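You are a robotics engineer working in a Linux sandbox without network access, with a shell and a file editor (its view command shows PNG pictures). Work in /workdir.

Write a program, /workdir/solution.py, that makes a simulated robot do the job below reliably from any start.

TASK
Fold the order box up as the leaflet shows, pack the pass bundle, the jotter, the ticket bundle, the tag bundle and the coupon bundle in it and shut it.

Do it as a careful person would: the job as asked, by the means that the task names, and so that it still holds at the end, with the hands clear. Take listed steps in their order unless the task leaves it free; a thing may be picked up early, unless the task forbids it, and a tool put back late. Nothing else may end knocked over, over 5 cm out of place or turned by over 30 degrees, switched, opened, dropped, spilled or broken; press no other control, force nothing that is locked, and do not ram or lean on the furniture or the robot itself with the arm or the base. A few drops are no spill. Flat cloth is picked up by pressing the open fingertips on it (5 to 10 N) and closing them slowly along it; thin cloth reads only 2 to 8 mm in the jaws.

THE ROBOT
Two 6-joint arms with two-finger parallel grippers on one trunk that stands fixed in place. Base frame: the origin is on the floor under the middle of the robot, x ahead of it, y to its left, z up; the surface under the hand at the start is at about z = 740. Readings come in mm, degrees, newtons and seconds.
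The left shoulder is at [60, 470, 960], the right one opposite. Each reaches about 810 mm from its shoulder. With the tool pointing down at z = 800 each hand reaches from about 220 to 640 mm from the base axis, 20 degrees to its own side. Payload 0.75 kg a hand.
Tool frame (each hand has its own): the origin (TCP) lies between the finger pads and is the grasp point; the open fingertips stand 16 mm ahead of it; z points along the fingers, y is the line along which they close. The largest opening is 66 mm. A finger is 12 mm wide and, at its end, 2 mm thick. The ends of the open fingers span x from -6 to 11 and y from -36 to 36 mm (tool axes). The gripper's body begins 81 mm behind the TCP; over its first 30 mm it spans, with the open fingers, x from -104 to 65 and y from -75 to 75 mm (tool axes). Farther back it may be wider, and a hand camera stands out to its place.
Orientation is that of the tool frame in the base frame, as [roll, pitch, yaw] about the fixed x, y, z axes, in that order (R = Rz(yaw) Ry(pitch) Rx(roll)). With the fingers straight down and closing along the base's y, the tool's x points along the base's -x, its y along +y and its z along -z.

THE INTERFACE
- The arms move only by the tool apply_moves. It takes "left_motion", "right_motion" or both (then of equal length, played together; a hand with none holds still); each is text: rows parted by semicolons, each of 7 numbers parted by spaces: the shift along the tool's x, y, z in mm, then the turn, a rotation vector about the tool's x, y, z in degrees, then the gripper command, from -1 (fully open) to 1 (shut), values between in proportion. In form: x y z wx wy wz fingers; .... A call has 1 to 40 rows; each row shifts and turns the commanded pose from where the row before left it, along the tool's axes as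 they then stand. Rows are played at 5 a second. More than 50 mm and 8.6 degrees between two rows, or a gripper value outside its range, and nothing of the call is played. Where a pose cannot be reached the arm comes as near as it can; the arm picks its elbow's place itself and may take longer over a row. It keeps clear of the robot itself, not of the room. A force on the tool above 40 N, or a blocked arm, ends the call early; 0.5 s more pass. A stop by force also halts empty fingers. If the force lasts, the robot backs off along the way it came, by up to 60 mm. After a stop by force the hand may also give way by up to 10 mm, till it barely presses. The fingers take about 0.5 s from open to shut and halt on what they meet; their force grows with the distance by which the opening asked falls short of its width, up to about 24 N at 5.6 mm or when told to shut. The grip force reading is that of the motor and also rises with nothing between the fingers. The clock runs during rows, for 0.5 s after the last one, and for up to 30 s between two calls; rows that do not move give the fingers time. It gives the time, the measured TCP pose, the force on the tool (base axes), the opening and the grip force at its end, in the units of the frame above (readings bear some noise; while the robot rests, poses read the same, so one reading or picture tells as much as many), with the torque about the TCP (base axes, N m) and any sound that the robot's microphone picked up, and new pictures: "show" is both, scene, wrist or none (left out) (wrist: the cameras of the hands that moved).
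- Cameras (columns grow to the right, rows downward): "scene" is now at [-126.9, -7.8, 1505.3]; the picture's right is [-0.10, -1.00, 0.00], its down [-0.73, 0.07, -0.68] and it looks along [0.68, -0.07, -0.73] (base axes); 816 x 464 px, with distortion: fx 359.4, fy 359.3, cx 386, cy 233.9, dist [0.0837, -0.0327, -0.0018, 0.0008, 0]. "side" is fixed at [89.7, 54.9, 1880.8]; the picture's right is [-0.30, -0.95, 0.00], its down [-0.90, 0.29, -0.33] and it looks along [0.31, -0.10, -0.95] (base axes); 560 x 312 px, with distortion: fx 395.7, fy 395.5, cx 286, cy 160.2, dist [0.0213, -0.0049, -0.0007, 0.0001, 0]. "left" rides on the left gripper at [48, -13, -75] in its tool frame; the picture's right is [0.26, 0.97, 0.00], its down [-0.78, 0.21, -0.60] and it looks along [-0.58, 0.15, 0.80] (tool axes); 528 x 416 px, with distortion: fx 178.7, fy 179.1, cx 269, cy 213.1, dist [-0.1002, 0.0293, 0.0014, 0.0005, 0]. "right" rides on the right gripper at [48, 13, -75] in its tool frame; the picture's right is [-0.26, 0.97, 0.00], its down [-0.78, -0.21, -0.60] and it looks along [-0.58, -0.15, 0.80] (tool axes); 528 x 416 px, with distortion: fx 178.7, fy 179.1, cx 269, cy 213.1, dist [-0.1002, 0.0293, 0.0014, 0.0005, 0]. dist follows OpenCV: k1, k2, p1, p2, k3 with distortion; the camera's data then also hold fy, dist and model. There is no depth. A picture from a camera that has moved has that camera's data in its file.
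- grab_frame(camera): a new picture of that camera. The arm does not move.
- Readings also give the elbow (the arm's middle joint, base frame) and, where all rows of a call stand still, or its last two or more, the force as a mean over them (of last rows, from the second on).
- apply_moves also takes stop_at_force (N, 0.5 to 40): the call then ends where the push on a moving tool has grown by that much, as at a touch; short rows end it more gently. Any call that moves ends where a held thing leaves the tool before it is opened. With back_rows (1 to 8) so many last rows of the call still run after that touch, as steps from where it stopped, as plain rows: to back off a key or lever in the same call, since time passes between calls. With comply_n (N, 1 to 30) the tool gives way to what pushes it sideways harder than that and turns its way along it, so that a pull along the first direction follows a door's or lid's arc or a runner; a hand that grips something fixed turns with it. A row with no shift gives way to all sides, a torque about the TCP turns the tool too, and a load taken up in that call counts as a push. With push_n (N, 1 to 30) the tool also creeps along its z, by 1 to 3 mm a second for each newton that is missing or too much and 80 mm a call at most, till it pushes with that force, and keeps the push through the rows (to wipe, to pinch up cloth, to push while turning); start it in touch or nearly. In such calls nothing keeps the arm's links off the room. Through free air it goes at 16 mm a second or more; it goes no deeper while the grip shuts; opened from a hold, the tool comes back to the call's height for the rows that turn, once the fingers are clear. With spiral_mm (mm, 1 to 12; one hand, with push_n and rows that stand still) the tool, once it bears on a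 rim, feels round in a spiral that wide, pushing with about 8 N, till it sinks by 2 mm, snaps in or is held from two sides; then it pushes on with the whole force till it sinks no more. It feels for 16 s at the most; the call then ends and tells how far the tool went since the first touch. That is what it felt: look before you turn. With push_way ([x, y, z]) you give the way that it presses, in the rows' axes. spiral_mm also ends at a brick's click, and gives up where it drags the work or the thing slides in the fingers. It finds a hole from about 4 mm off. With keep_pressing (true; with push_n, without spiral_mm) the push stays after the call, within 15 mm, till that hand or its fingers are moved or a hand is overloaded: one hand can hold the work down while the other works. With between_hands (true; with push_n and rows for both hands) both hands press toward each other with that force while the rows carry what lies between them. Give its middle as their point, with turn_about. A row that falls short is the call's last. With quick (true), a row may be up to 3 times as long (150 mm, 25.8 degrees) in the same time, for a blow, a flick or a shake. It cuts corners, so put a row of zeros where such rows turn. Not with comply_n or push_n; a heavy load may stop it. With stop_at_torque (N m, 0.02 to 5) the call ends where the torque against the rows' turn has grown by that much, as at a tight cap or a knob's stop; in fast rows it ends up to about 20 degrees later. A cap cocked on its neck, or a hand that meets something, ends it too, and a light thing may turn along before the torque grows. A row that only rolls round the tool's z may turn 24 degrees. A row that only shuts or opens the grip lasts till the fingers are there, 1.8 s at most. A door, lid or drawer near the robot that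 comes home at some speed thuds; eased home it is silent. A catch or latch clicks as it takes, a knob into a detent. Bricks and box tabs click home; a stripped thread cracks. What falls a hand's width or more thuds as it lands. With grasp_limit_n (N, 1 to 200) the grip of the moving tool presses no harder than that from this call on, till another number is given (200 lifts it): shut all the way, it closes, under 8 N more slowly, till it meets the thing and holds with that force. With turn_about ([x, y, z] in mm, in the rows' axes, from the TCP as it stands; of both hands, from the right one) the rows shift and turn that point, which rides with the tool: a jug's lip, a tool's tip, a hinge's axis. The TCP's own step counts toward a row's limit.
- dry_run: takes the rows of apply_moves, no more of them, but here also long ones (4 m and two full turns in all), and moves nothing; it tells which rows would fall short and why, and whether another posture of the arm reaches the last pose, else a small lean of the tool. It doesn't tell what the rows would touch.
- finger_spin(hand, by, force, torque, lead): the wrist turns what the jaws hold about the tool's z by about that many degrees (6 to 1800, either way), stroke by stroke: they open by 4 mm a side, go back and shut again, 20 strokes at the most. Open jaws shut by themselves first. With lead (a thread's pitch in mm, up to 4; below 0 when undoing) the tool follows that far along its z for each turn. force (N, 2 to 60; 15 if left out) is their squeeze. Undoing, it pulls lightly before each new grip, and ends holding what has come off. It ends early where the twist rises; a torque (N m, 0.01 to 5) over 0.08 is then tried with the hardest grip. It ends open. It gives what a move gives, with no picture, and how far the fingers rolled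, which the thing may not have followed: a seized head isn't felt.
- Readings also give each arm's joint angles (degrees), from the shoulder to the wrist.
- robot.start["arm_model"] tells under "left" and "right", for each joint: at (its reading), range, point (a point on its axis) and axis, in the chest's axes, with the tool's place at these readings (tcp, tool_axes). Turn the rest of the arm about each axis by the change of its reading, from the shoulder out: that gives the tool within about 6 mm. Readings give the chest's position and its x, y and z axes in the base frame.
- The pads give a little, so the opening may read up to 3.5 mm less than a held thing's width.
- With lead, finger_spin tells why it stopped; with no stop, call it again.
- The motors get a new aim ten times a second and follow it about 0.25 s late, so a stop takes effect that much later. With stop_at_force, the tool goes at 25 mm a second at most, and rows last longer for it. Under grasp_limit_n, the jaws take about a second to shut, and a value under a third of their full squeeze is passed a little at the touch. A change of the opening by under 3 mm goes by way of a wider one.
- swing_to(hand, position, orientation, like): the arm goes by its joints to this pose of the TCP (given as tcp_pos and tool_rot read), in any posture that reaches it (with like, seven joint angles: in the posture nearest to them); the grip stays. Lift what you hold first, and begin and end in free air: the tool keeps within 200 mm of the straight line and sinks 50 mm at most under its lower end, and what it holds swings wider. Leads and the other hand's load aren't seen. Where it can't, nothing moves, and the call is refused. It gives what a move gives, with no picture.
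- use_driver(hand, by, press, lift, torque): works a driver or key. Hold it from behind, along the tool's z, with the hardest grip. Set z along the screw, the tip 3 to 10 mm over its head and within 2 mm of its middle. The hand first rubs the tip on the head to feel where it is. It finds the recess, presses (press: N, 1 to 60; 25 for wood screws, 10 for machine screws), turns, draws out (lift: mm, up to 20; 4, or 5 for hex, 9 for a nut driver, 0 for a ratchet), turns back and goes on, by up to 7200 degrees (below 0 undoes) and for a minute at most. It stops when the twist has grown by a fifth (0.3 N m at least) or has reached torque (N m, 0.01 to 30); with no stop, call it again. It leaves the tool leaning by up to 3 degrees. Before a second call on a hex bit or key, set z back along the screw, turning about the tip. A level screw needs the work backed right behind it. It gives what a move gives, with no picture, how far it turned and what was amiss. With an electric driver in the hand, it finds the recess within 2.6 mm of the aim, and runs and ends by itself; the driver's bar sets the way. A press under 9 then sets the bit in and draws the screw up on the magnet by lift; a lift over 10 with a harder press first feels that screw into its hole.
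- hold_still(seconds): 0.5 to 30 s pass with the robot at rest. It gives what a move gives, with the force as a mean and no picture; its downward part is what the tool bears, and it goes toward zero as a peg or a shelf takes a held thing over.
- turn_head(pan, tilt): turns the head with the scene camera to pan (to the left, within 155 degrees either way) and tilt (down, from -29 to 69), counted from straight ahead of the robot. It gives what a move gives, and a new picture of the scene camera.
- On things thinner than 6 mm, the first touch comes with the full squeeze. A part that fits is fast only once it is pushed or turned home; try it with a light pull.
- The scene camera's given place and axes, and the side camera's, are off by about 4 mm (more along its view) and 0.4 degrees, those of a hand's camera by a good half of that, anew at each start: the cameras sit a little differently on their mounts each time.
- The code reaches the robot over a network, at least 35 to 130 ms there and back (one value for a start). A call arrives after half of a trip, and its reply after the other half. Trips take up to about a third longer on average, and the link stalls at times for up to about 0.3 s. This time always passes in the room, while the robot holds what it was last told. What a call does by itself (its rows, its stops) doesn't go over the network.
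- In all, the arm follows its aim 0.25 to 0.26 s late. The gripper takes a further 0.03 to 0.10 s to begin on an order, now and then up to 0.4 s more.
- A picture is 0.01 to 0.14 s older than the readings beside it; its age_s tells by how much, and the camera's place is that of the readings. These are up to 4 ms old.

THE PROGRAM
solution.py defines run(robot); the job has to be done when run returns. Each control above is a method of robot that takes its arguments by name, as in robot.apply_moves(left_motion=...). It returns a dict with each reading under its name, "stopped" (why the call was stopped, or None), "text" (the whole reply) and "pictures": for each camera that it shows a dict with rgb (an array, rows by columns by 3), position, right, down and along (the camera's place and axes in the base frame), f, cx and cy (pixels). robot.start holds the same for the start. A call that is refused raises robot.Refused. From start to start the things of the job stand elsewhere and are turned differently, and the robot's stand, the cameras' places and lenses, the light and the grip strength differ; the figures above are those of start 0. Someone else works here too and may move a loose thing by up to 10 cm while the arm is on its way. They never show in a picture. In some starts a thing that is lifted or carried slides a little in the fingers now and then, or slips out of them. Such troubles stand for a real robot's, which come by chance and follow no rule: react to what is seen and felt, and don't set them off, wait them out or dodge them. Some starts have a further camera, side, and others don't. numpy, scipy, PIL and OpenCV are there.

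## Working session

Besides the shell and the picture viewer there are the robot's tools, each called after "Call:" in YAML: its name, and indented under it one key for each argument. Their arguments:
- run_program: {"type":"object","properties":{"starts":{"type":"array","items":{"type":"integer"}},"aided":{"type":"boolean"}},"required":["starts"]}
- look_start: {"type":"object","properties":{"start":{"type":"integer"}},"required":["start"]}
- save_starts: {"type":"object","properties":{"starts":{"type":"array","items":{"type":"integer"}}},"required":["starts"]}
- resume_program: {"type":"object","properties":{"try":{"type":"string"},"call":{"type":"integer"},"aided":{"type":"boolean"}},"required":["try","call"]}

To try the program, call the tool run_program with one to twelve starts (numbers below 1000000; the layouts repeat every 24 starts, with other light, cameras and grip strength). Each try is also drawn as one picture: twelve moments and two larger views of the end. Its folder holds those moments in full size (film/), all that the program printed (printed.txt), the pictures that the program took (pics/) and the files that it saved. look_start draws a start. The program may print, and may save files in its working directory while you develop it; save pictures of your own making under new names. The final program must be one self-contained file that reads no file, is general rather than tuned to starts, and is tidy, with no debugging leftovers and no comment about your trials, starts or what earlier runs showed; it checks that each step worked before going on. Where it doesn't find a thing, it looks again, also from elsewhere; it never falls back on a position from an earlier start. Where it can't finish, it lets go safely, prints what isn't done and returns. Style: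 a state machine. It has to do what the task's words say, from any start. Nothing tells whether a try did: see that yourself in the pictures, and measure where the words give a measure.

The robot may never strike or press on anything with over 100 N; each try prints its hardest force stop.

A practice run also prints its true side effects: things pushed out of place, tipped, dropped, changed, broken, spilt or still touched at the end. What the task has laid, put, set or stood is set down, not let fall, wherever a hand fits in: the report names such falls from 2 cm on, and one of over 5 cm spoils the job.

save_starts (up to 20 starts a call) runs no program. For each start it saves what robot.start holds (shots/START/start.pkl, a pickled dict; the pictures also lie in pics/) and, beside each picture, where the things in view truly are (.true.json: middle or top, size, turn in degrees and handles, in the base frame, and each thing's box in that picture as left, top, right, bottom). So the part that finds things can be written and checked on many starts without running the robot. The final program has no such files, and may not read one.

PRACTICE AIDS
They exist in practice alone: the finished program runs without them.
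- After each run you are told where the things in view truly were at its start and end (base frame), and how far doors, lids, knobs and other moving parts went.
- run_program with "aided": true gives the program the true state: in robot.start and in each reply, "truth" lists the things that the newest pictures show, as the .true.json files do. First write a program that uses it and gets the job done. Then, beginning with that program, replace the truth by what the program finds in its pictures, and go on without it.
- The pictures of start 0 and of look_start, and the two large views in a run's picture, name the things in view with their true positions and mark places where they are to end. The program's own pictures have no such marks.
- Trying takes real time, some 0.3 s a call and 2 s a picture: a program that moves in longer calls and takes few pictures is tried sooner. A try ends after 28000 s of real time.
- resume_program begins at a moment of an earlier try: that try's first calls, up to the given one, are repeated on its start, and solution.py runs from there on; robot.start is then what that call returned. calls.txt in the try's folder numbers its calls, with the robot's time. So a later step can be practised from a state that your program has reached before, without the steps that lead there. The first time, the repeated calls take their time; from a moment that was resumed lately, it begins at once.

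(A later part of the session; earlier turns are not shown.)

Call:
run_program:
  starts: [136,137,138,139,140,141,142,143,144,145,146,147]

```text
start 136: the program ran to its end; ended at 1018 s after 499 calls; force stops 0; side effects: none; picture: runs/111_start136/film.png
truly, at the start (base frame, mm): order box middle [355.0, -29.0, 741.0], turned 153.0 degrees; pass bundle middle [326.0, 323.0, 748.0], turned 171.0 degrees; order box inside top [354.0, -31.0, 743.0], turned 153.0 degrees; jotter middle [445.0, 409.0, 748.0], turned -120.0 degrees; ticket bundle middle [434.0, -422.0, 748.0], turned 75.0 degrees; tag bundle middle [537.0, -433.0, 748.0], turned 113.0 degrees; coupon bundle middle [524.0, -286.0, 748.0], turned -24.0 degrees; order box right front ear middle [300.0, 131.0, 741.0], turned to -0.0 degrees (shut 90.0, open 0.0); order box front wall middle [408.0, 75.0, 741.0], turned to -0.0 degrees (shut 90.0, open 0.0); order box wall top middle [421.0, 101.0, 741.0], turned to -0.0 degrees (shut 90.0, open 0.0); order box inner wall middle [434.0, 126.0, 741.0], turned to -0.0 degrees (shut 90.0, open 0.0); order box right side middle [246.0, 26.0, 741.0], turned to 0.0 degrees (shut 90.0, open 0.0); order box left lid wing middle [349.0, -287.0, 741.0], turned to 0.0 degrees (shut 90.0, open 0.0); order box lid middle [251.0, -234.0, 741.0], turned to -0.0 degrees (shut 90.0, open 0.0); order box left back ear middle [411.0, -189.0, 741.0], turned to 0.0 degrees (shut 90.0, open 0.0); order box back wall middle [302.0, -134.0, 741.0], turned to -0.0 degrees (shut 90.0, open 0.0)
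truly, at the end (base frame, mm): order box middle [411.0, 3.0, 741.0], turned -174.0 degrees; pass bundle middle [448.0, 23.0, 751.0], turned 95.0 degrees; order box inside top [411.0, 1.0, 743.0], turned -174.0 degrees; jotter middle [448.0, 25.0, 767.0], turned 98.0 degrees; ticket bundle middle [365.0, 18.0, 751.0], turned 96.0 degrees; tag bundle middle [366.0, 17.0, 767.0], turned 96.0 degrees; coupon bundle middle [412.0, -59.0, 751.0], turned -175.0 degrees; order box wall top middle [402.0, 91.0, 792.0], turned to 94.9 degrees (shut 90.0, open 0.0); order box right back ear middle [352.0, -92.0, 767.0], turned to 89.5 degrees (shut 90.0, open 0.0); order box front wall middle [401.0, 94.0, 767.0], turned to 89.5 degrees (shut 90.0, open 0.0); order box right front ear middle [335.0, 84.0, 767.0], turned to 89.6 degrees (shut 90.0, open 0.0); order box back wall middle [420.0, -90.0, 767.0], turned to 87.6 degrees (shut 90.0, open 0.0); order box inner wall middle [402.0, 87.0, 767.0], turned to 84.3 degrees (shut 90.0, open 0.0); order box lid flap middle [402.0, 82.0, 765.0], turned to 85.2 degrees (shut 90.0, open 0.0); order box left front ear middle [469.0, 97.0, 767.0], turned to 89.6 degrees (shut 90.0, open 0.0)
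truly, parts that move: order box right front ear turns from 90 (shut) to 0 (open) degrees: -0 at the start, -44.6 to 146 on the way, 89.6 at the end; order box front wall turns from 90 (shut) to 0 (open) degrees: -0 at the start, -0.2 to 90.6 on the way, 89.5 at the end; order box wall top turns from 90 (shut) to 0 (open) degrees: -0 at the start, -0 to 121.2 on the way, 94.9 at the end; order box inner wall turns from 90 (shut) to 0 (open) degrees: -0 at the start, -0.1 to 109.5 on the way, 84.3 at the end; order box right side turns from 90 (shut) to 0 (open) degrees: 0 at the start, 0 to 150.7 on the way, 89.8 at the end; order box left lid wing turns from 90 (shut) to 0 (open) degrees: 0 at the start, 0 to 147.5 on the way, 87.9 at the end; order box lid turns from 90 (shut) to 0 (open) degrees: -0 at the start, -0.1 to 94.5 on the way, 94.5 at the end; order box left back ear turns from 90 (shut) to 0 (open) degrees: 0 at the start, -25 to 144.8 on the way, 85.6 at the end

start 137: the program ran to its end; ended at 1007 s after 497 calls; force stops 0; side effects: none; picture: runs/111_start137/film.png
truly, at the start (base frame, mm): order box middle [353.0, -62.0, 741.0], turned -167.0 degrees; pass bundle middle [361.0, 237.0, 748.0], turned -36.0 degrees; order box inside top [354.0, -64.0, 743.0], turned -167.0 degrees; jotter middle [580.0, 320.0, 748.0], turned 22.0 degrees; ticket bundle middle [255.0, -612.0, 748.0], turned -95.0 degrees; tag bundle middle [329.0, -493.0, 748.0], turned -162.0 degrees; coupon bundle middle [517.0, -464.0, 748.0], turned 170.0 degrees; order box front wall middle [328.0, 52.0, 741.0], turned to -0.0 degrees (shut 90.0, open 0.0); order box right lid wing middle [295.0, -313.0, 741.0], turned to 0.0 degrees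 (shut 90.0, open 0.0); order box wall top middle [322.0, 81.0, 741.0], turned to -0.0 degrees (shut 90.0, open 0.0); order box lid middle [403.0, -286.0, 741.0], turned to 0.0 degrees (shut 90.0, open 0.0); order box inner wall middle [316.0, 108.0, 741.0], turned to -0.0 degrees (shut 90.0, open 0.0); order box lid flap middle [427.0, -391.0, 741.0], turned to 0.0 degrees (shut 90.0, open 0.0); order box left front ear middle [447.0, 79.0, 741.0], turned to -0.0 degrees (shut 90.0, open 0.0); order box left side middle [473.0, -36.0, 741.0], turned to 0.0 degrees (shut 90.0, open 0.0); order box right front ear middle [209.0, 26.0, 741.0], turned to -0.0 degrees (shut 90.0, open 0.0)
truly, at the end (base frame, mm): order box middle [413.0, 19.0, 741.0], turned -173.0 degrees; pass bundle middle [450.0, 41.0, 751.0], turned -84.0 degrees; order box inside top [413.0, 18.0, 743.0], turned -173.0 degrees; jotter middle [450.0, 43.0, 767.0], turned -82.0 degrees; ticket bundle middle [368.0, 32.0, 751.0], turned -84.0 degrees; tag bundle middle [368.0, 34.0, 767.0], turned 98.0 degrees; coupon bundle middle [418.0, -42.0, 751.0], turned 6.0 degrees; small scale tare button middle [414.0, 765.0, 889.0], slid to -0.0 (shut 0.0, open 2.0); order box wall top middle [403.0, 107.0, 792.0], turned to 94.7 degrees (shut 90.0, open 0.0); order box front wall middle [403.0, 110.0, 767.0], turned to 89.5 degrees (shut 90.0, open 0.0); order box right front ear middle [336.0, 99.0, 767.0], turned to 89.6 degrees (shut 90.0, open 0.0); order box right back ear middle [356.0, -76.0, 767.0], turned to 89.5 degrees (shut 90.0, open 0.0); order box inner wall middle [403.0, 103.0, 767.0], turned to 84.5 degrees (shut 90.0, open 0.0); order box lid flap middle [404.0, 99.0, 765.0], turned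 to 85.2 degrees (shut 90.0, open 0.0); order box left front ear middle [470.0, 115.0, 767.0], turned to 89.6 degrees (shut 90.0, open 0.0); order box back wall middle [424.0, -73.0, 767.0], turned to 87.7 degrees (shut 90.0, open 0.0)
truly, parts that move: order box front wall turns from 90 (shut) to 0 (open) degrees: -0 at the start, -0.4 to 90.6 on the way, 89.5 at the end; order box right lid wing turns from 90 (shut) to 0 (open) degrees: 0 at the start, 0 to 149.5 on the way, 88 at the end; order box wall top turns from 90 (shut) to 0 (open) degrees: -0 at the start, -0 to 112.6 on the way, 94.7 at the end; order box lid turns from 90 (shut) to 0 (open) degrees: 0 at the start, -0.2 to 94.5 on the way, 94.5 at the end; order box inner wall turns from 90 (shut) to 0 (open) degrees: -0 at the start, -0 to 109 on the way, 84.5 at the end; order box lid flap turns from 90 (shut) to 0 (open) degrees: 0 at the start, -36.1 to 98.9 on the way, 85.2 at the end; order box left front ear turns from 90 (shut) to 0 (open) degrees: -0 at the start, -34.9 to 143.9 on the way, 89.6 at the end; order box left side turns from 90 (shut) to 0 (open) degrees: 0 at the start, 0 to 148.4 on the way, 89.8 at the end

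start 138: the program ran to its end; ended at 956 s after 487 calls; force stops 0; side effects: none; picture: runs/111_start138/film.png
truly, at the start (base frame, mm): order box middle [388.0, -62.0, 741.0], turned 159.0 degrees; pass bundle middle [320.0, 213.0, 748.0], turned 28.0 degrees; order box inside top [388.0, -64.0, 743.0], turned 159.0 degrees; jotter middle [519.0, 336.0, 748.0], turned 141.0 degrees; ticket bundle middle [305.0, -466.0, 748.0], turned 177.0 degrees; tag bundle middle [509.0, -497.0, 748.0], turned -84.0 degrees; coupon bundle middle [673.0, -378.0, 748.0], turned -111.0 degrees; order box right front ear middle [317.0, 92.0, 741.0], turned to -0.0 degrees (shut 90.0, open 0.0); order box front wall middle [430.0, 47.0, 741.0], turned to -0.0 degrees (shut 90.0, open 0.0); order box wall top middle [441.0, 74.0, 741.0], turned to -0.0 degrees (shut 90.0, open 0.0); order box right side middle [274.0, -18.0, 741.0], turned to 0.0 degrees (shut 90.0, open 0.0); order box inner wall middle [451.0, 101.0, 741.0], turned to -0.0 degrees (shut 90.0, open 0.0); order box lid middle [305.0, -276.0, 741.0], turned to 0.0 degrees (shut 90.0, open 0.0); order box back wall middle [346.0, -171.0, 741.0], turned to -0.0 degrees (shut 90.0, open 0.0); order box left lid wing middle [409.0, -319.0, 741.0], turned to 0.0 degrees (shut 90.0, open 0.0); order box left front ear middle [544.0, 4.0, 741.0], turned to -0.0 degrees (shut 90.0, open 0.0)
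truly, at the end (base frame, mm): order box middle [412.0, 6.0, 741.0], turned -174.0 degrees; pass bundle middle [452.0, 26.0, 751.0], turned -84.0 degrees; order box inside top [412.0, 4.0, 743.0], turned -174.0 degrees; jotter middle [450.0, 29.0, 767.0], turned 97.0 degrees; ticket bundle middle [368.0, 21.0, 751.0], turned 94.0 degrees; tag bundle middle [366.0, 27.0, 767.0], turned -82.0 degrees; coupon bundle middle [418.0, -54.0, 751.0], turned -174.0 degrees; order box wall top middle [403.0, 94.0, 792.0], turned to 93.4 degrees (shut 90.0, open 0.0); small scale tare button middle [414.0, 815.0, 889.0], slid to -0.0 (shut 0.0, open 2.0); order box right back ear middle [353.0, -89.0, 767.0], turned to 89.5 degrees (shut 90.0, open 0.0); order box front wall middle [402.0, 97.0, 767.0], turned to 89.5 degrees (shut 90.0, open 0.0); order box right front ear middle [336.0, 87.0, 767.0], turned to 89.6 degrees (shut 90.0, open 0.0); order box inner wall middle [403.0, 90.0, 767.0], turned to 86.9 degrees (shut 90.0, open 0.0); order box lid flap middle [404.0, 86.0, 765.0], turned to 84.1 degrees (shut 90.0, open 0.0); order box back wall middle [421.0, -86.0, 767.0], turned to 87.8 degrees (shut 90.0, open 0.0); order box left front ear middle [470.0, 100.0, 767.0], turned to 89.6 degrees (shut 90.0, open 0.0)
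truly, parts that move: order box right front ear turns from 90 (shut) to 0 (open) degrees: -0 at the start, -50.3 to 147.5 on the way, 89.6 at the end; order box front wall turns from 90 (shut) to 0 (open) degrees: -0 at the start, -0.1 to 90.6 on the way, 89.5 at the end; order box wall top turns from 90 (shut) to 0 (open) degrees: -0 at the start, -0 to 117 on the way, 93.4 at the end; order box right side turns from 90 (shut) to 0 (open) degrees: 0 at the start, 0 to 152.6 on the way, 89.4 at the end; order box inner wall turns from 90 (shut) to 0 (open) degrees: -0 at the start, -0 to 108.7 on the way, 86.9 at the end; order box lid turns from 90 (shut) to 0 (open) degrees: 0 at the start, -0.1 to 94.3 on the way, 94.3 at the end; order box back wall turns from 90 (shut) to 0 (open) degrees: -0 at the start, -0.3 to 90.5 on the way, 87.8 at the end; order box left lid wing turns from 90 (shut) to 0 (open) degrees: 0 at the start, 0 to 149.6 on the way, 87.8 at the end

start 139: the program ran to its end; ended at 983 s after 506 calls; force stops 0; side effects: none; picture: runs/111_start139/film.png
truly, at the start (base frame, mm): order box middle [332.0, -69.0, 741.0], turned -165.0 degrees; pass bundle middle [293.0, 215.0, 748.0], turned -59.0 degrees; order box inside top [333.0, -70.0, 743.0], turned -165.0 degrees; jotter middle [452.0, 295.0, 748.0], turned -46.0 degrees; ticket bundle middle [253.0, -507.0, 748.0], turned -122.0 degrees; tag bundle middle [392.0, -508.0, 748.0], turned 20.0 degrees; coupon bundle middle [636.0, -551.0, 748.0], turned -2.0 degrees; order box lid flap middle [421.0, -394.0, 741.0], turned to 0.0 degrees (shut 90.0, open 0.0); order box lid middle [393.0, -290.0, 741.0], turned to 0.0 degrees (shut 90.0, open 0.0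); order box front wall middle [301.0, 44.0, 741.0], turned to -0.0 degrees (shut 90.0, open 0.0); order box wall top middle [294.0, 72.0, 741.0], turned to -0.0 degrees (shut 90.0, open 0.0); order box left front ear middle [419.0, 77.0, 741.0], turned to -0.0 degrees (shut 90.0, open 0.0); order box left side middle [450.0, -36.0, 741.0], turned to 0.0 degrees (shut 90.0, open 0.0); order box right lid wing middle [286.0, -323.0, 741.0], turned to 0.0 degrees (shut 90.0, open 0.0); order box left lid wing middle [502.0, -264.0, 741.0], turned to 0.0 degrees (shut 90.0, open 0.0); order box inner wall middle [286.0, 100.0, 741.0], turned to -0.0 degrees (shut 90.0, open 0.0)
truly, at the end (base frame, mm): order box middle [415.0, 7.0, 741.0], turned -173.0 degrees; pass bundle middle [450.0, 31.0, 751.0], turned -83.0 degrees; order box inside top [415.0, 6.0, 743.0], turned -173.0 degrees; jotter middle [451.0, 28.0, 767.0], turned -84.0 degrees; ticket bundle middle [371.0, 21.0, 751.0], turned 97.0 degrees; tag bundle middle [371.0, 22.0, 767.0], turned -84.0 degrees; coupon bundle middle [426.0, -53.0, 751.0], turned -174.0 degrees; order box wall top middle [404.0, 95.0, 792.0], turned to 94.8 degrees (shut 90.0, open 0.0); order box front wall middle [404.0, 98.0, 767.0], turned to 89.5 degrees (shut 90.0, open 0.0); order box right front ear middle [337.0, 87.0, 767.0], turned to 89.6 degrees (shut 90.0, open 0.0); order box inner wall middle [405.0, 91.0, 767.0], turned to 84.4 degrees (shut 90.0, open 0.0); order box right back ear middle [358.0, -89.0, 767.0], turned to 89.5 degrees (shut 90.0, open 0.0); order box lid flap middle [405.0, 87.0, 765.0], turned to 85.1 degrees (shut 90.0, open 0.0); order box left front ear middle [471.0, 103.0, 767.0], turned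 to 89.6 degrees (shut 90.0, open 0.0); small scale middle [450.0, 820.0, 879.0], turned -90.0 degrees; order box back wall middle [426.0, -85.0, 767.0], turned to 87.6 degrees (shut 90.0, open 0.0)
truly, parts that move: order box lid flap turns from 90 (shut) to 0 (open) degrees: 0 at the start, -35.5 to 102.2 on the way, 85.1 at the end; order box lid turns from 90 (shut) to 0 (open) degrees: 0 at the start, -0.2 to 94.5 on the way, 94.5 at the end; order box front wall turns from 90 (shut) to 0 (open) degrees: -0 at the start, -0.2 to 90.6 on the way, 89.5 at the end; order box wall top turns from 90 (shut) to 0 (open) degrees: -0 at the start, -0.5 to 121.2 on the way, 94.8 at the end; order box left front ear turns from 90 (shut) to 0 (open) degrees: -0 at the start, -30.2 to 144.2 on the way, 89.6 at the end; order box left side turns from 90 (shut) to 0 (open) degrees: 0 at the start, 0 to 147.4 on the way, 89.8 at the end; order box right lid wing turns from 90 (shut) to 0 (open) degrees: 0 at the start, 0 to 150.5 on the way, 88 at the end; order box left lid wing turns from 90 (shut) to 0 (open) degrees: 0 at the start, -0.4 to 148.4 on the way, 87.8 at the end

start 140: the program ran to its end; ended at 1033 s after 517 calls; force stops 0; side effects: none; picture: runs/111_start140/film.png
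truly, at the start (base frame, mm): order box middle [342.0, 149.0, 741.0], turned 158.0 degrees; pass bundle middle [288.0, 468.0, 748.0], turned 158.0 degrees; order box inside top [341.0, 148.0, 743.0], turned 158.0 degrees; jotter middle [584.0, 410.0, 748.0], turned -98.0 degrees; ticket bundle middle [307.0, -329.0, 748.0], turned 16.0 degrees; tag bundle middle [559.0, -83.0, 748.0], turned -5.0 degrees; coupon bundle middle [606.0, -295.0, 748.0], turned -148.0 degrees; order box left lid wing middle [357.0, -109.0, 741.0], turned to 0.0 degrees (shut 90.0, open 0.0); order box left back ear middle [410.0, -5.0, 741.0], turned to 0.0 degrees (shut 90.0, open 0.0); order box back wall middle [297.0, 41.0, 741.0], turned to -0.0 degrees (shut 90.0, open 0.0); order box lid middle [255.0, -63.0, 741.0], turned to -0.0 degrees (shut 90.0, open 0.0); order box front wall middle [387.0, 258.0, 741.0], turned to -0.0 degrees (shut 90.0, open 0.0); order box left side middle [455.0, 103.0, 741.0], turned to 0.0 degrees (shut 90.0, open 0.0); order box lid flap middle [214.0, -162.0, 741.0], turned to 0.0 degrees (shut 90.0, open 0.0); order box wall top middle [398.0, 284.0, 741.0], turned to -0.0 degrees (shut 90.0, open 0.0); order box right lid wing middle [150.0, -23.0, 741.0], turned to 0.0 degrees (shut 90.0, open 0.0)
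truly, at the end (base frame, mm): order box middle [411.0, 9.0, 741.0], turned -173.0 degrees; pass bundle middle [449.0, 32.0, 751.0], turned 97.0 degrees; order box inside top [412.0, 7.0, 743.0], turned -173.0 degrees; jotter middle [448.0, 30.0, 767.0], turned 97.0 degrees; ticket bundle middle [367.0, 24.0, 751.0], turned -83.0 degrees; tag bundle middle [365.0, 31.0, 767.0], turned -82.0 degrees; coupon bundle middle [418.0, -48.0, 751.0], turned -173.0 degrees; order box wall top middle [401.0, 97.0, 792.0], turned to 94.9 degrees (shut 90.0, open 0.0); order box front wall middle [401.0, 100.0, 767.0], turned to 89.5 degrees (shut 90.0, open 0.0); order box right front ear middle [334.0, 89.0, 767.0], turned to 89.6 degrees (shut 90.0, open 0.0); order box inner wall middle [401.0, 93.0, 767.0], turned to 84.2 degrees (shut 90.0, open 0.0); order box right back ear middle [354.0, -87.0, 767.0], turned to 89.5 degrees (shut 90.0, open 0.0); order box lid flap middle [402.0, 89.0, 765.0], turned to 85.2 degrees (shut 90.0, open 0.0); order box left front ear middle [468.0, 105.0, 767.0], turned to 89.6 degrees (shut 90.0, open 0.0); order box back wall middle [422.0, -83.0, 767.0], turned to 87.7 degrees (shut 90.0, open 0.0)
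truly, parts that move: order box left lid wing turns from 90 (shut) to 0 (open) degrees: 0 at the start, 0 to 149.2 on the way, 88 at the end; order box left back ear turns from 90 (shut) to 0 (open) degrees: 0 at the start, -76.7 to 145.9 on the way, 85.7 at the end; order box back wall turns from 90 (shut) to 0 (open) degrees: -0 at the start, -0.2 to 90.5 on the way, 87.7 at the end; order box lid turns from 90 (shut) to 0 (open) degrees: -0 at the start, -0.3 to 94.5 on the way, 94.5 at the end; order box front wall turns from 90 (shut) to 0 (open) degrees: -0 at the start, -0.2 to 90.6 on the way, 89.5 at the end; order box left side turns from 90 (shut) to 0 (open) degrees: 0 at the start, 0 to 160.5 on the way, 89.8 at the end; order box lid flap turns from 90 (shut) to 0 (open) degrees: 0 at the start, -35.7 to 102.1 on the way, 85.2 at the end; order box wall top turns from 90 (shut) to 0 (open) degrees: -0 at the start, -0 to 123.9 on the way, 94.9 at the end

start 141: the program ran to its end; ended at 1005 s after 486 calls; force stops 0; side effects: none; picture: runs/111_start141/film.png
truly, at the start (base frame, mm): order box middle [432.0, 58.0, 741.0], turned 152.0 degrees; pass bundle middle [314.0, 324.0, 748.0], turned 22.0 degrees; order box inside top [431.0, 56.0, 743.0], turned 152.0 degrees; jotter middle [450.0, 337.0, 748.0], turned -138.0 degrees; ticket bundle middle [358.0, -450.0, 748.0], turned 172.0 degrees; tag bundle middle [282.0, -345.0, 748.0], turned -140.0 degrees; coupon bundle middle [652.0, -446.0, 748.0], turned -26.0 degrees; order box left lid wing middle [420.0, -200.0, 741.0], turned to 0.0 degrees (shut 90.0, open 0.0); order box lid middle [323.0, -144.0, 741.0], turned to 0.0 degrees (shut 90.0, open 0.0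); order box lid flap middle [272.0, -239.0, 741.0], turned to 0.0 degrees (shut 90.0, open 0.0); order box right side middle [324.0, 116.0, 741.0], turned to 0.0 degrees (shut 90.0, open 0.0); order box left back ear middle [484.0, -103.0, 741.0], turned to 0.0 degrees (shut 90.0, open 0.0); order box right front ear middle [380.0, 219.0, 741.0], turned to -0.0 degrees (shut 90.0, open 0.0); order box back wall middle [376.0, -46.0, 741.0], turned to -0.0 degrees (shut 90.0, open 0.0); order box right lid wing middle [223.0, -94.0, 741.0], turned to 0.0 degrees (shut 90.0, open 0.0); order box right back ear middle [269.0, 13.0, 741.0], turned to 0.0 degrees (shut 90.0, open 0.0)
truly, at the end (base frame, mm): order box middle [414.0, 9.0, 741.0], turned -173.0 degrees; pass bundle middle [457.0, 33.0, 751.0], turned -84.0 degrees; order box inside top [415.0, 7.0, 743.0], turned -173.0 degrees; ticket bundle middle [371.0, 22.0, 751.0], turned 96.0 degrees; tag bundle middle [370.0, 25.0, 767.0], turned 96.0 degrees; coupon bundle middle [428.0, -51.0, 751.0], turned 6.0 degrees; order box wall top middle [404.0, 97.0, 792.0], turned to 94.8 degrees (shut 90.0, open 0.0); order box front wall middle [404.0, 100.0, 767.0], turned to 89.5 degrees (shut 90.0, open 0.0); order box right front ear middle [337.0, 89.0, 767.0], turned to 89.6 degrees (shut 90.0, open 0.0); order box inner wall middle [405.0, 93.0, 767.0], turned to 84.4 degrees (shut 90.0, open 0.0); order box lid flap middle [405.0, 88.0, 767.0], turned to 85.8 degrees (shut 90.0, open 0.0); order box right back ear middle [357.0, -87.0, 767.0], turned to 89.5 degrees (shut 90.0, open 0.0); order box left front ear middle [471.0, 104.0, 767.0], turned to 89.6 degrees (shut 90.0, open 0.0); order box back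 wall middle [425.0, -83.0, 767.0], turned to 87.6 degrees (shut 90.0, open 0.0)
truly, parts that move: order box left lid wing turns from 90 (shut) to 0 (open) degrees: 0 at the start, 0 to 151.3 on the way, 88 at the end; order box lid turns from 90 (shut) to 0 (open) degrees: 0 at the start, -0.1 to 93.9 on the way, 93.9 at the end; order box lid flap turns from 90 (shut) to 0 (open) degrees: 0 at the start, -37.1 to 96.2 on the way, 85.8 at the end; order box right side turns from 90 (shut) to 0 (open) degrees: 0 at the start, 0 to 148.9 on the way, 89.8 at the end; order box left back ear turns from 90 (shut) to 0 (open) degrees: 0 at the start, -40 to 145.1 on the way, 85.5 at the end; order box right front ear turns from 90 (shut) to 0 (open) degrees: -0 at the start, -36.7 to 144.1 on the way, 89.6 at the end; order box back wall turns from 90 (shut) to 0 (open) degrees: -0 at the start, -0.1 to 90.5 on the way, 87.6 at the end; order box right lid wing turns from 90 (shut) to 0 (open) degrees: 0 at the start, -0.1 to 152 on the way, 88.2 at the end

start 142: the program ran to its end; ended at 971 s after 494 calls; force stops 0; side effects: none; picture: runs/111_start142/film.png
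truly, at the start (base frame, mm): order box middle [408.0, -107.0, 741.0], turned 170.0 degrees; pass bundle middle [343.0, 255.0, 748.0], turned -105.0 degrees; order box inside top [408.0, -109.0, 743.0], turned 170.0 degrees; jotter middle [501.0, 178.0, 748.0], turned 111.0 degrees; ticket bundle middle [614.0, -530.0, 748.0], turned 40.0 degrees; tag bundle middle [299.0, -540.0, 748.0], turned 2.0 degrees; coupon bundle middle [675.0, -382.0, 748.0], turned -51.0 degrees; order box lid middle [369.0, -333.0, 741.0], turned to 0.0 degrees (shut 90.0, open 0.0); order box right lid wing middle [258.0, -317.0, 741.0], turned to 0.0 degrees (shut 90.0, open 0.0); order box lid flap middle [351.0, -439.0, 741.0], turned to 0.0 degrees (shut 90.0, open 0.0); order box right front ear middle [307.0, 29.0, 741.0], turned to -0.0 degrees (shut 90.0, open 0.0); order box back wall middle [388.0, -223.0, 741.0], turned to -0.0 degrees (shut 90.0, open 0.0); order box front wall middle [428.0, 9.0, 741.0], turned to -0.0 degrees (shut 90.0, open 0.0); order box wall top middle [432.0, 37.0, 741.0], turned to -0.0 degrees (shut 90.0, open 0.0); order box left lid wing middle [479.0, -355.0, 741.0], turned to 0.0 degrees (shut 90.0, open 0.0); order box right back ear middle [268.0, -202.0, 741.0], turned to 0.0 degrees (shut 90.0, open 0.0)
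truly, at the end (base frame, mm): order box middle [412.0, 15.0, 741.0], turned -174.0 degrees; pass bundle middle [449.0, 37.0, 751.0], turned -83.0 degrees; order box inside top [412.0, 13.0, 743.0], turned -174.0 degrees; jotter middle [450.0, 38.0, 767.0], turned 99.0 degrees; ticket bundle middle [368.0, 28.0, 751.0], turned 97.0 degrees; tag bundle middle [366.0, 35.0, 767.0], turned -84.0 degrees; coupon bundle middle [422.0, -45.0, 751.0], turned 6.0 degrees; order box wall top middle [402.0, 103.0, 792.0], turned to 94.9 degrees (shut 90.0, open 0.0); order box front wall middle [401.0, 106.0, 767.0], turned to 89.5 degrees (shut 90.0, open 0.0); order box right front ear middle [335.0, 95.0, 767.0], turned to 89.6 degrees (shut 90.0, open 0.0); order box right back ear middle [354.0, -81.0, 767.0], turned to 89.5 degrees (shut 90.0, open 0.0); order box inner wall middle [402.0, 99.0, 767.0], turned to 84.3 degrees (shut 90.0, open 0.0); order box lid flap middle [403.0, 94.0, 765.0], turned to 85.2 degrees (shut 90.0, open 0.0); order box left front ear middle [469.0, 110.0, 767.0], turned to 89.6 degrees (shut 90.0, open 0.0); order box back wall middle [422.0, -77.0, 767.0], turned to 87.6 degrees (shut 90.0, open 0.0)
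truly, parts that move: order box lid turns from 90 (shut) to 0 (open) degrees: 0 at the start, -0.4 to 94.5 on the way, 94.5 at the end; order box right lid wing turns from 90 (shut) to 0 (open) degrees: 0 at the start, 0 to 152 on the way, 88.5 at the end; order box lid flap turns from 90 (shut) to 0 (open) degrees: 0 at the start, -29.4 to 99.5 on the way, 85.2 at the end; order box right front ear turns from 90 (shut) to 0 (open) degrees: -0 at the start, -53.2 to 143.5 on the way, 89.6 at the end; order box back wall turns from 90 (shut) to 0 (open) degrees: -0 at the start, -0.3 to 90.5 on the way, 87.6 at the end; order box front wall turns from 90 (shut) to 0 (open) degrees: -0 at the start, -0.2 to 90.7 on the way, 89.5 at the end; order box wall top turns from 90 (shut) to 0 (open) degrees: -0 at the start, -0 to 124.2 on the way, 94.9 at the end; order box left lid wing turns from 90 (shut) to 0 (open) degrees: 0 at the start, 0 to 149.5 on the way, 88 at the end

start 143: the program ran to its end; ended at 1060 s after 536 calls; force stops 0; side effects: none; picture: runs/111_start143/film.png
truly, at the start (base frame, mm): order box middle [365.0, 129.0, 741.0], turned -180.0 degrees; pass bundle middle [520.0, 348.0, 748.0], turned -137.0 degrees; order box inside top [365.0, 127.0, 743.0], turned -180.0 degrees; jotter middle [336.0, 457.0, 748.0], turned -167.0 degrees; ticket bundle middle [298.0, -346.0, 748.0], turned -32.0 degrees; tag bundle middle [451.0, -383.0, 748.0], turned -69.0 degrees; coupon bundle middle [568.0, -299.0, 748.0], turned -61.0 degrees; order box front wall middle [364.0, 246.0, 741.0], turned to -0.0 degrees (shut 90.0, open 0.0); order box wall top middle [364.0, 275.0, 741.0], turned to -0.0 degrees (shut 90.0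, open 0.0); order box inner wall middle [364.0, 303.0, 741.0], turned to -0.0 degrees (shut 90.0, open 0.0); order box right front ear middle [242.0, 246.0, 741.0], turned to -0.0 degrees (shut 90.0, open 0.0); order box left front ear middle [486.0, 246.0, 741.0], turned to -0.0 degrees (shut 90.0, open 0.0); order box right side middle [242.0, 128.0, 741.0], turned to 0.0 degrees (shut 90.0, open 0.0); order box right lid wing middle [253.0, -104.0, 741.0], turned to 0.0 degrees (shut 90.0, open 0.0); order box left side middle [487.0, 129.0, 741.0], turned to 0.0 degrees (shut 90.0, open 0.0); order box lid middle [365.0, -101.0, 741.0], turned to 0.0 degrees (shut 90.0, open 0.0)
truly, at the end (base frame, mm): order box middle [411.0, 9.0, 741.0], turned -174.0 degrees; pass bundle middle [445.0, 29.0, 751.0], turned 95.0 degrees; order box inside top [411.0, 8.0, 743.0], turned -174.0 degrees; jotter middle [449.0, 30.0, 767.0], turned 95.0 degrees; ticket bundle middle [368.0, 23.0, 751.0], turned -83.0 degrees; tag bundle middle [366.0, 32.0, 767.0], turned -85.0 degrees; coupon bundle middle [414.0, -50.0, 751.0], turned 7.0 degrees; order box wall top middle [402.0, 98.0, 792.0], turned to 93.9 degrees (shut 90.0, open 0.0); order box front wall middle [402.0, 101.0, 767.0], turned to 89.5 degrees (shut 90.0, open 0.0); order box right front ear middle [335.0, 91.0, 767.0], turned to 89.6 degrees (shut 90.0, open 0.0); order box inner wall middle [403.0, 94.0, 767.0], turned to 86.5 degrees (shut 90.0, open 0.0); order box lid flap middle [403.0, 90.0, 765.0], turned to 84.0 degrees (shut 90.0, open 0.0); order box left front ear middle [469.0, 104.0, 767.0], turned to 89.6 degrees (shut 90.0, open 0.0); order box right back ear middle [352.0, -85.0, 767.0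], turned to 89.5 degrees (shut 90.0, open 0.0); order box back wall middle [420.0, -83.0, 767.0], turned to 87.8 degrees (shut 90.0, open 0.0)
truly, parts that move: order box front wall turns from 90 (shut) to 0 (open) degrees: -0 at the start, -0.2 to 90.6 on the way, 89.5 at the end; order box wall top turns from 90 (shut) to 0 (open) degrees: -0 at the start, -0 to 122.4 on the way, 93.9 at the end; order box inner wall turns from 90 (shut) to 0 (open) degrees: -0 at the start, -2.3 to 109.2 on the way, 86.5 at the end; order box right front ear turns from 90 (shut) to 0 (open) degrees: -0 at the start, -42.6 to 146.5 on the way, 89.6 at the end; order box left front ear turns from 90 (shut) to 0 (open) degrees: -0 at the start, -38.1 to 143.4 on the way, 89.6 at the end; order box right side turns from 90 (shut) to 0 (open) degrees: 0 at the start, 0 to 151.9 on the way, 89.6 at the end; order box right lid wing turns from 90 (shut) to 0 (open) degrees: 0 at the start, 0 to 151.4 on the way, 88 at the end; order box left side turns from 90 (shut) to 0 (open) degrees: 0 at the start, 0 to 151.1 on the way, 89.5 at the end

start 144: the program ran to its end; ended at 979 s after 488 calls; force stops 0; side effects: none; picture: runs/111_start144/film.png
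truly, at the start (base frame, mm): order box middle [429.0, -9.0, 741.0], turned -164.0 degrees; pass bundle middle [344.0, 384.0, 748.0], turned 69.0 degrees; order box inside top [430.0, -11.0, 743.0], turned -164.0 degrees; jotter middle [547.0, 389.0, 748.0], turned 61.0 degrees; ticket bundle middle [256.0, -279.0, 748.0], turned 95.0 degrees; tag bundle middle [353.0, -396.0, 748.0], turned -115.0 degrees; coupon bundle middle [571.0, -435.0, 748.0], turned -55.0 degrees; order box front wall middle [397.0, 103.0, 741.0], turned to -0.0 degrees (shut 90.0, open 0.0); order box wall top middle [389.0, 131.0, 741.0], turned to -0.0 degrees (shut 90.0, open 0.0); order box right front ear middle [279.0, 70.0, 741.0], turned to -0.0 degrees (shut 90.0, open 0.0); order box inner wall middle [381.0, 158.0, 741.0], turned to -0.0 degrees (shut 90.0, open 0.0); order box right side middle [312.0, -43.0, 741.0], turned to 0.0 degrees (shut 90.0, open 0.0); order box right lid wing middle [386.0, -264.0, 741.0], turned to 0.0 degrees (shut 90.0, open 0.0); order box right back ear middle [344.0, -155.0, 741.0], turned to 0.0 degrees (shut 90.0, open 0.0); order box left front ear middle [514.0, 137.0, 741.0], turned to -0.0 degrees (shut 90.0, open 0.0); order box lid middle [493.0, -230.0, 741.0], turned to 0.0 degrees (shut 90.0, open 0.0)
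truly, at the end (base frame, mm): order box middle [407.0, 10.0, 741.0], turned -173.0 degrees; order box inside top [408.0, 8.0, 743.0], turned -173.0 degrees; jotter middle [444.0, 31.0, 767.0], turned -84.0 degrees; ticket bundle middle [365.0, 25.0, 751.0], turned -83.0 degrees; tag bundle middle [364.0, 29.0, 767.0], turned 97.0 degrees; coupon bundle middle [414.0, -50.0, 751.0], turned -172.0 degrees; order box wall top middle [397.0, 98.0, 792.0], turned to 92.4 degrees (shut 90.0, open 0.0); order box front wall middle [397.0, 101.0, 767.0], turned to 89.5 degrees (shut 90.0, open 0.0); order box right front ear middle [330.0, 90.0, 767.0], turned to 89.6 degrees (shut 90.0, open 0.0); order box right back ear middle [350.0, -86.0, 767.0], turned to 89.5 degrees (shut 90.0, open 0.0); order box inner wall middle [397.0, 94.0, 767.0], turned to 88.1 degrees (shut 90.0, open 0.0); order box lid flap middle [398.0, 90.0, 765.0], turned to 83.7 degrees (shut 90.0, open 0.0); order box left front ear middle [464.0, 106.0, 767.0], turned to 89.6 degrees (shut 90.0, open 0.0); order box back wall middle [419.0, -82.0, 767.0], turned to 87.6 degrees (shut 90.0, open 0.0)
truly, parts that move: order box front wall turns from 90 (shut) to 0 (open) degrees: -0 at the start, -0.2 to 90.6 on the way, 89.5 at the end; order box wall top turns from 90 (shut) to 0 (open) degrees: -0 at the start, -0 to 122.8 on the way, 92.4 at the end; order box right front ear turns from 90 (shut) to 0 (open) degrees: -0 at the start, -27.9 to 142.6 on the way, 89.6 at the end; order box inner wall turns from 90 (shut) to 0 (open) degrees: -0 at the start, -0.4 to 109.4 on the way, 88.1 at the end; order box right side turns from 90 (shut) to 0 (open) degrees: 0 at the start, 0 to 148.2 on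 the way, 89.6 at the end; order box right lid wing turns from 90 (shut) to 0 (open) degrees: 0 at the start, 0 to 150.9 on the way, 88.1 at the end; order box right back ear turns from 90 (shut) to 0 (open) degrees: 0 at the start, -28.3 to 137.4 on the way, 89.5 at the end; order box left front ear turns from 90 (shut) to 0 (open) degrees: -0 at the start, -74.5 to 144.6 on the way, 89.6 at the end

start 145: the program ran to its end; ended at 1061 s after 525 calls; force stops 0; side effects: none; picture: runs/111_start145/film.png
truly, at the start (base frame, mm): order box middle [375.0, 85.0, 741.0], turned -171.0 degrees; pass bundle middle [401.0, 463.0, 748.0], turned 96.0 degrees; order box inside top [375.0, 83.0, 743.0], turned -171.0 degrees; jotter middle [558.0, 455.0, 748.0], turned -122.0 degrees; ticket bundle middle [535.0, -418.0, 748.0], turned 163.0 degrees; tag bundle middle [618.0, -243.0, 748.0], turned -178.0 degrees; coupon bundle middle [412.0, -341.0, 748.0], turned -166.0 degrees; order box right lid wing middle [301.0, -163.0, 741.0], turned to 0.0 degrees (shut 90.0, open 0.0); order box lid middle [411.0, -142.0, 741.0], turned to 0.0 degrees (shut 90.0, open 0.0); order box right back ear middle [273.0, -50.0, 741.0], turned to 0.0 degrees (shut 90.0, open 0.0); order box right side middle [254.0, 65.0, 741.0], turned to 0.0 degrees (shut 90.0, open 0.0); order box right front ear middle [235.0, 181.0, 741.0], turned to -0.0 degrees (shut 90.0, open 0.0); order box back wall middle [393.0, -31.0, 741.0], turned to -0.0 degrees (shut 90.0, open 0.0); order box lid flap middle [428.0, -248.0, 741.0], turned to 0.0 degrees (shut 90.0, open 0.0); order box front wall middle [356.0, 201.0, 741.0], turned to -0.0 degrees (shut 90.0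, open 0.0); order box wall top middle [351.0, 229.0, 741.0], turned to -0.0 degrees (shut 90.0, open 0.0)
truly, at the end (base frame, mm): order box middle [406.0, 7.0, 741.0], turned -174.0 degrees; pass bundle middle [444.0, 31.0, 751.0], turned -85.0 degrees; order box inside top [406.0, 5.0, 743.0], turned -174.0 degrees; jotter middle [442.0, 26.0, 767.0], turned 98.0 degrees; ticket bundle middle [360.0, 20.0, 751.0], turned 93.0 degrees; tag bundle middle [361.0, 23.0, 767.0], turned -84.0 degrees; coupon bundle middle [408.0, -53.0, 751.0], turned -174.0 degrees; order box wall top middle [397.0, 95.0, 792.0], turned to 94.9 degrees (shut 90.0, open 0.0); order box front wall middle [397.0, 98.0, 767.0], turned to 89.5 degrees (shut 90.0, open 0.0); order box right front ear middle [330.0, 88.0, 767.0], turned to 89.6 degrees (shut 90.0, open 0.0); order box inner wall middle [397.0, 91.0, 767.0], turned to 85.1 degrees (shut 90.0, open 0.0); order box right back ear middle [348.0, -88.0, 767.0], turned to 89.5 degrees (shut 90.0, open 0.0); order box lid flap middle [398.0, 87.0, 765.0], turned to 84.3 degrees (shut 90.0, open 0.0); order box left front ear middle [464.0, 102.0, 767.0], turned to 89.6 degrees (shut 90.0, open 0.0); order box back wall middle [416.0, -85.0, 767.0], turned to 87.6 degrees (shut 90.0, open 0.0)
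truly, parts that move: order box right lid wing turns from 90 (shut) to 0 (open) degrees: 0 at the start, 0 to 152.2 on the way, 88.5 at the end; order box lid turns from 90 (shut) to 0 (open) degrees: 0 at the start, -0.3 to 94.5 on the way, 94.5 at the end; order box right back ear turns from 90 (shut) to 0 (open) degrees: 0 at the start, -53.7 to 138.6 on the way, 89.5 at the end; order box right side turns from 90 (shut) to 0 (open) degrees: 0 at the start, 0 to 155.2 on the way, 89.8 at the end; order box right front ear turns from 90 (shut) to 0 (open) degrees: -0 at the start, -53.3 to 144.5 on the way, 89.6 at the end; order box back wall turns from 90 (shut) to 0 (open) degrees: -0 at the start, -0.5 to 90.5 on the way, 87.6 at the end; order box lid flap turns from 90 (shut) to 0 (open) degrees: 0 at the start, -32.8 to 101.9 on the way, 84.3 at the end; order box front wall turns from 90 (shut) to 0 (open) degrees: -0 at the start, -0.2 to 90.7 on the way, 89.5 at the end

start 146: the program ran to its end; ended at 968 s after 473 calls; force stops 0; side effects: none; picture: runs/111_start146/film.png
truly, at the start (base frame, mm): order box middle [411.0, 80.0, 741.0], turned -172.0 degrees; pass bundle middle [373.0, 376.0, 748.0], turned -28.0 degrees; order box inside top [411.0, 78.0, 743.0], turned -172.0 degrees; jotter middle [561.0, 384.0, 748.0], turned 42.0 degrees; ticket bundle middle [626.0, -300.0, 748.0], turned -62.0 degrees; tag bundle middle [332.0, -444.0, 748.0], turned 96.0 degrees; coupon bundle middle [509.0, -386.0, 748.0], turned -136.0 degrees; order box right lid wing middle [332.0, -166.0, 741.0], turned to 0.0 degrees (shut 90.0, open 0.0); order box right side middle [289.0, 63.0, 741.0], turned to 0.0 degrees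 (shut 90.0, open 0.0); order box right front ear middle [274.0, 180.0, 741.0], turned to -0.0 degrees (shut 90.0, open 0.0); order box front wall middle [394.0, 196.0, 741.0], turned to -0.0 degrees (shut 90.0, open 0.0); order box right back ear middle [306.0, -52.0, 741.0], turned to 0.0 degrees (shut 90.0, open 0.0); order box wall top middle [390.0, 225.0, 741.0], turned to -0.0 degrees (shut 90.0, open 0.0); order box lid middle [442.0, -147.0, 741.0], turned to 0.0 degrees (shut 90.0, open 0.0); order box inner wall middle [387.0, 253.0, 741.0], turned to -0.0 degrees (shut 90.0, open 0.0); order box back wall middle [427.0, -36.0, 741.0], turned to -0.0 degrees (shut 90.0, open 0.0)
truly, at the end (base frame, mm): order box middle [408.0, 11.0, 741.0], turned -173.0 degrees; pass bundle middle [447.0, 34.0, 751.0], turned -84.0 degrees; order box inside top [409.0, 9.0, 743.0], turned -173.0 degrees; jotter middle [447.0, 34.0, 767.0], turned -86.0 degrees; ticket bundle middle [364.0, 26.0, 751.0], turned -85.0 degrees; tag bundle middle [364.0, 25.0, 767.0], turned 97.0 degrees; coupon bundle middle [413.0, -48.0, 751.0], turned -173.0 degrees; order box wall top middle [398.0, 98.0, 792.0], turned to 94.9 degrees (shut 90.0, open 0.0); order box front wall middle [397.0, 102.0, 767.0], turned to 89.5 degrees (shut 90.0, open 0.0); order box right front ear middle [331.0, 90.0, 767.0], turned to 89.6 degrees (shut 90.0, open 0.0); order box inner wall middle [398.0, 95.0, 767.0], turned to 84.3 degrees (shut 90.0, open 0.0); order box right back ear middle [352.0, -85.0, 767.0], turned to 89.5 degrees (shut 90.0, open 0.0); order box lid flap middle [399.0, 90.0, 765.0], turned to 85.2 degrees (shut 90.0, open 0.0); order box left front ear middle [465.0, 106.0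, 767.0], turned to 89.6 degrees (shut 90.0, open 0.0); order box back wall middle [420.0, -81.0, 767.0], turned to 87.6 degrees (shut 90.0, open 0.0)
truly, parts that move: order box right lid wing turns from 90 (shut) to 0 (open) degrees: 0 at the start, 0 to 152.8 on the way, 88.6 at the end; order box right side turns from 90 (shut) to 0 (open) degrees: 0 at the start, 0 to 149.9 on the way, 89.8 at the end; order box right front ear turns from 90 (shut) to 0 (open) degrees: -0 at the start, -35 to 145.3 on the way, 89.6 at the end; order box front wall turns from 90 (shut) to 0 (open) degrees: -0 at the start, -0.2 to 90.6 on the way, 89.5 at the end; order box right back ear turns from 90 (shut) to 0 (open) degrees: 0 at the start, -35.5 to 138.5 on the way, 89.5 at the end; order box wall top turns from 90 (shut) to 0 (open) degrees: -0 at the start, -0 to 118.3 on the way, 94.9 at the end; order box lid turns from 90 (shut) to 0 (open) degrees: 0 at the start, -0.1 to 94.5 on the way, 94.5 at the end; order box inner wall turns from 90 (shut) to 0 (open) degrees: -0 at the start, -0 to 108.8 on the way, 84.3 at the end

start 147: the program ran to its end; ended at 1012 s after 497 calls; force stops 0; side effects: none; picture: runs/111_start147/film.png
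truly, at the start (base frame, mm): order box middle [467.0, 58.0, 741.0], turned 172.0 degrees; pass bundle middle [311.0, 389.0, 748.0], turned 57.0 degrees; order box inside top [467.0, 56.0, 743.0], turned 172.0 degrees; jotter middle [520.0, 360.0, 748.0], turned 168.0 degrees; ticket bundle middle [379.0, -480.0, 748.0], turned -46.0 degrees; tag bundle middle [557.0, -350.0, 748.0], turned -171.0 degrees; coupon bundle middle [546.0, -469.0, 748.0], turned -33.0 degrees; order box right front ear middle [362.0, 191.0, 741.0], turned to -0.0 degrees (shut 90.0, open 0.0); order box right side middle [346.0, 74.0, 741.0], turned to 0.0 degrees (shut 90.0, open 0.0); order box front wall middle [483.0, 174.0, 741.0], turned to -0.0 degrees (shut 90.0, open 0.0); order box wall top middle [487.0, 202.0, 741.0], turned to -0.0 degrees (shut 90.0, open 0.0); order box inner wall middle [491.0, 230.0, 741.0], turned to -0.0 degrees (shut 90.0, open 0.0); order box right back ear middle [330.0, -41.0, 741.0], turned to 0.0 degrees (shut 90.0, open 0.0); order box back wall middle [451.0, -59.0, 741.0], turned to -0.0 degrees (shut 90.0, open 0.0); order box left front ear middle [604.0, 157.0, 741.0], turned to -0.0 degrees (shut 90.0, open 0.0); order box left side middle [588.0, 41.0, 741.0], turned to 0.0 degrees (shut 90.0, open 0.0)
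truly, at the end (base frame, mm): order box middle [415.0, 7.0, 741.0], turned -174.0 degrees; pass bundle middle [452.0, 29.0, 751.0], turned -84.0 degrees; order box inside top [415.0, 5.0, 743.0], turned -174.0 degrees; ticket bundle middle [371.0, 20.0, 751.0], turned -84.0 degrees; tag bundle middle [370.0, 23.0, 767.0], turned 97.0 degrees; coupon bundle middle [417.0, -56.0, 751.0], turned 7.0 degrees; order box wall top middle [406.0, 95.0, 792.0], turned to 92.8 degrees (shut 90.0, open 0.0); order box front wall middle [405.0, 98.0, 767.0], turned to 89.5 degrees (shut 90.0, open 0.0); order box right front ear middle [339.0, 88.0, 767.0], turned to 89.6 degrees (shut 90.0, open 0.0); order box right back ear middle [357.0, -88.0, 767.0], turned to 89.5 degrees (shut 90.0, open 0.0); order box inner wall middle [406.0, 91.0, 767.0], turned to 86.4 degrees (shut 90.0, open 0.0); order box lid flap middle [407.0, 87.0, 765.0], turned to 85.5 degrees (shut 90.0, open 0.0); order box left front ear middle [473.0, 102.0, 767.0], turned to 89.6 degrees (shut 90.0, open 0.0); order box back wall middle [425.0, -85.0, 767.0], turned to 87.8 degrees (shut 90.0, open 0.0)
truly, parts that move: order box right front ear turns from 90 (shut) to 0 (open) degrees: -0 at the start, -61.1 to 147.1 on the way, 89.6 at the end; order box right side turns from 90 (shut) to 0 (open) degrees: 0 at the start, 0 to 155 on the way, 89.6 at the end; order box front wall turns from 90 (shut) to 0 (open) degrees: -0 at the start, -0.2 to 90.6 on the way, 89.5 at the end; order box wall top turns from 90 (shut) to 0 (open) degrees: -0 at the start, -0 to 103.5 on the way, 92.8 at the end; order box inner wall turns from 90 (shut) to 0 (open) degrees: -0 at the start, -0 to 109.1 on the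 way, 86.4 at the end; order box right back ear turns from 90 (shut) to 0 (open) degrees: 0 at the start, -61.1 to 138 on the way, 89.5 at the end; order box back wall turns from 90 (shut) to 0 (open) degrees: -0 at the start, -0.3 to 90.5 on the way, 87.8 at the end; order box left front ear turns from 90 (shut) to 0 (open) degrees: -0 at the start, -70.1 to 142.6 on the way, 89.6 at the end
```

```bash
cd /workdir && for s in $(seq 136 147); do d=runs/111_start$s; echo "$s printed=$(wc -c < $d/printed.txt) swings=$(grep -n swing_to $d/calls.txt | cut -c1-14 | tr '\n' ' ') stops=$(grep -ci -E 'stopped|slip|thud' $d/calls.txt)"; done; head -5 runs/111_start136/calls.txt | cut -c1-200
python3 - <<'E'
import glob
from PIL import Image, ImageDraw
tiles=[]
for s in range(136,148):
    f=sorted(glob.glob(f'runs/111_start{s}/pics/*_scene.png'))
    pair=[Image.open(f[i]).convert('RGB').crop((230,110,550,330)) for i in (-3,-1)]
    t=Image.new('RGB',(640,220)); t.paste(pair[0],(0,0)); t.paste(pair[1],(320,0))
    ImageDraw.Draw(t).text((4,4),str(s),fill=(255,0,0)); tiles.append(t)
m=Image.new('RGB',(1920,880))
for i,t in enumerate(tiles): m.paste(t,((i%3)*640,(i//3)*220))
m.save('pics/end111.png')
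E
```

```text
136 printed=0 swings=1:1 1.7 s swin 2:2 3.1 s swin  stops=0
137 printed=0 swings=1:1 2.2 s swin 2:2 3.4 s swin 267:267 516.6  269:269 518.4   stops=0
138 printed=0 swings=1:1 2.0 s swin 2:2 3.4 s swin  stops=0
139 printed=0 swings=1:1 2.4 s swin 2:2 3.5 s swin  stops=0
140 printed=0 swings=1:1 1.4 s swin 2:2 3.4 s swin  stops=0
141 printed=0 swings=1:1 1.7 s swin 2:2 3.2 s swin  stops=0
142 printed=0 swings=1:1 2.1 s swin 2:2 3.3 s swin 273:273 514.8  275:275 516.5   stops=0
143 printed=0 swings=1:1 1.4 s swin 2:2 3.3 s swin 301:301 575.1  303:303 577.0   stops=0
144 printed=0 swings=1:1 1.6 s swin 2:2 3.0 s swin  stops=0
145 printed=0 swings=1:1 1.8 s swin 2:2 3.4 s swin 405:405 831.4  407:407 833.0   stops=0
146 printed=0 swings=1:1 1.6 s swin 2:2 3.2 s swin  stops=0
147 printed=0 swings=1:1 1.6 s swin 2:2 3.0 s swin 241:241 481.5  243:243 483.4  260:260 509.4  262:262 511.2   stops=0
1 1.7 s swing_to
2 3.1 s swing_to
3 4.3 s apply_moves
4 4.4 s grab_frame
5 7.5 s apply_moves
```

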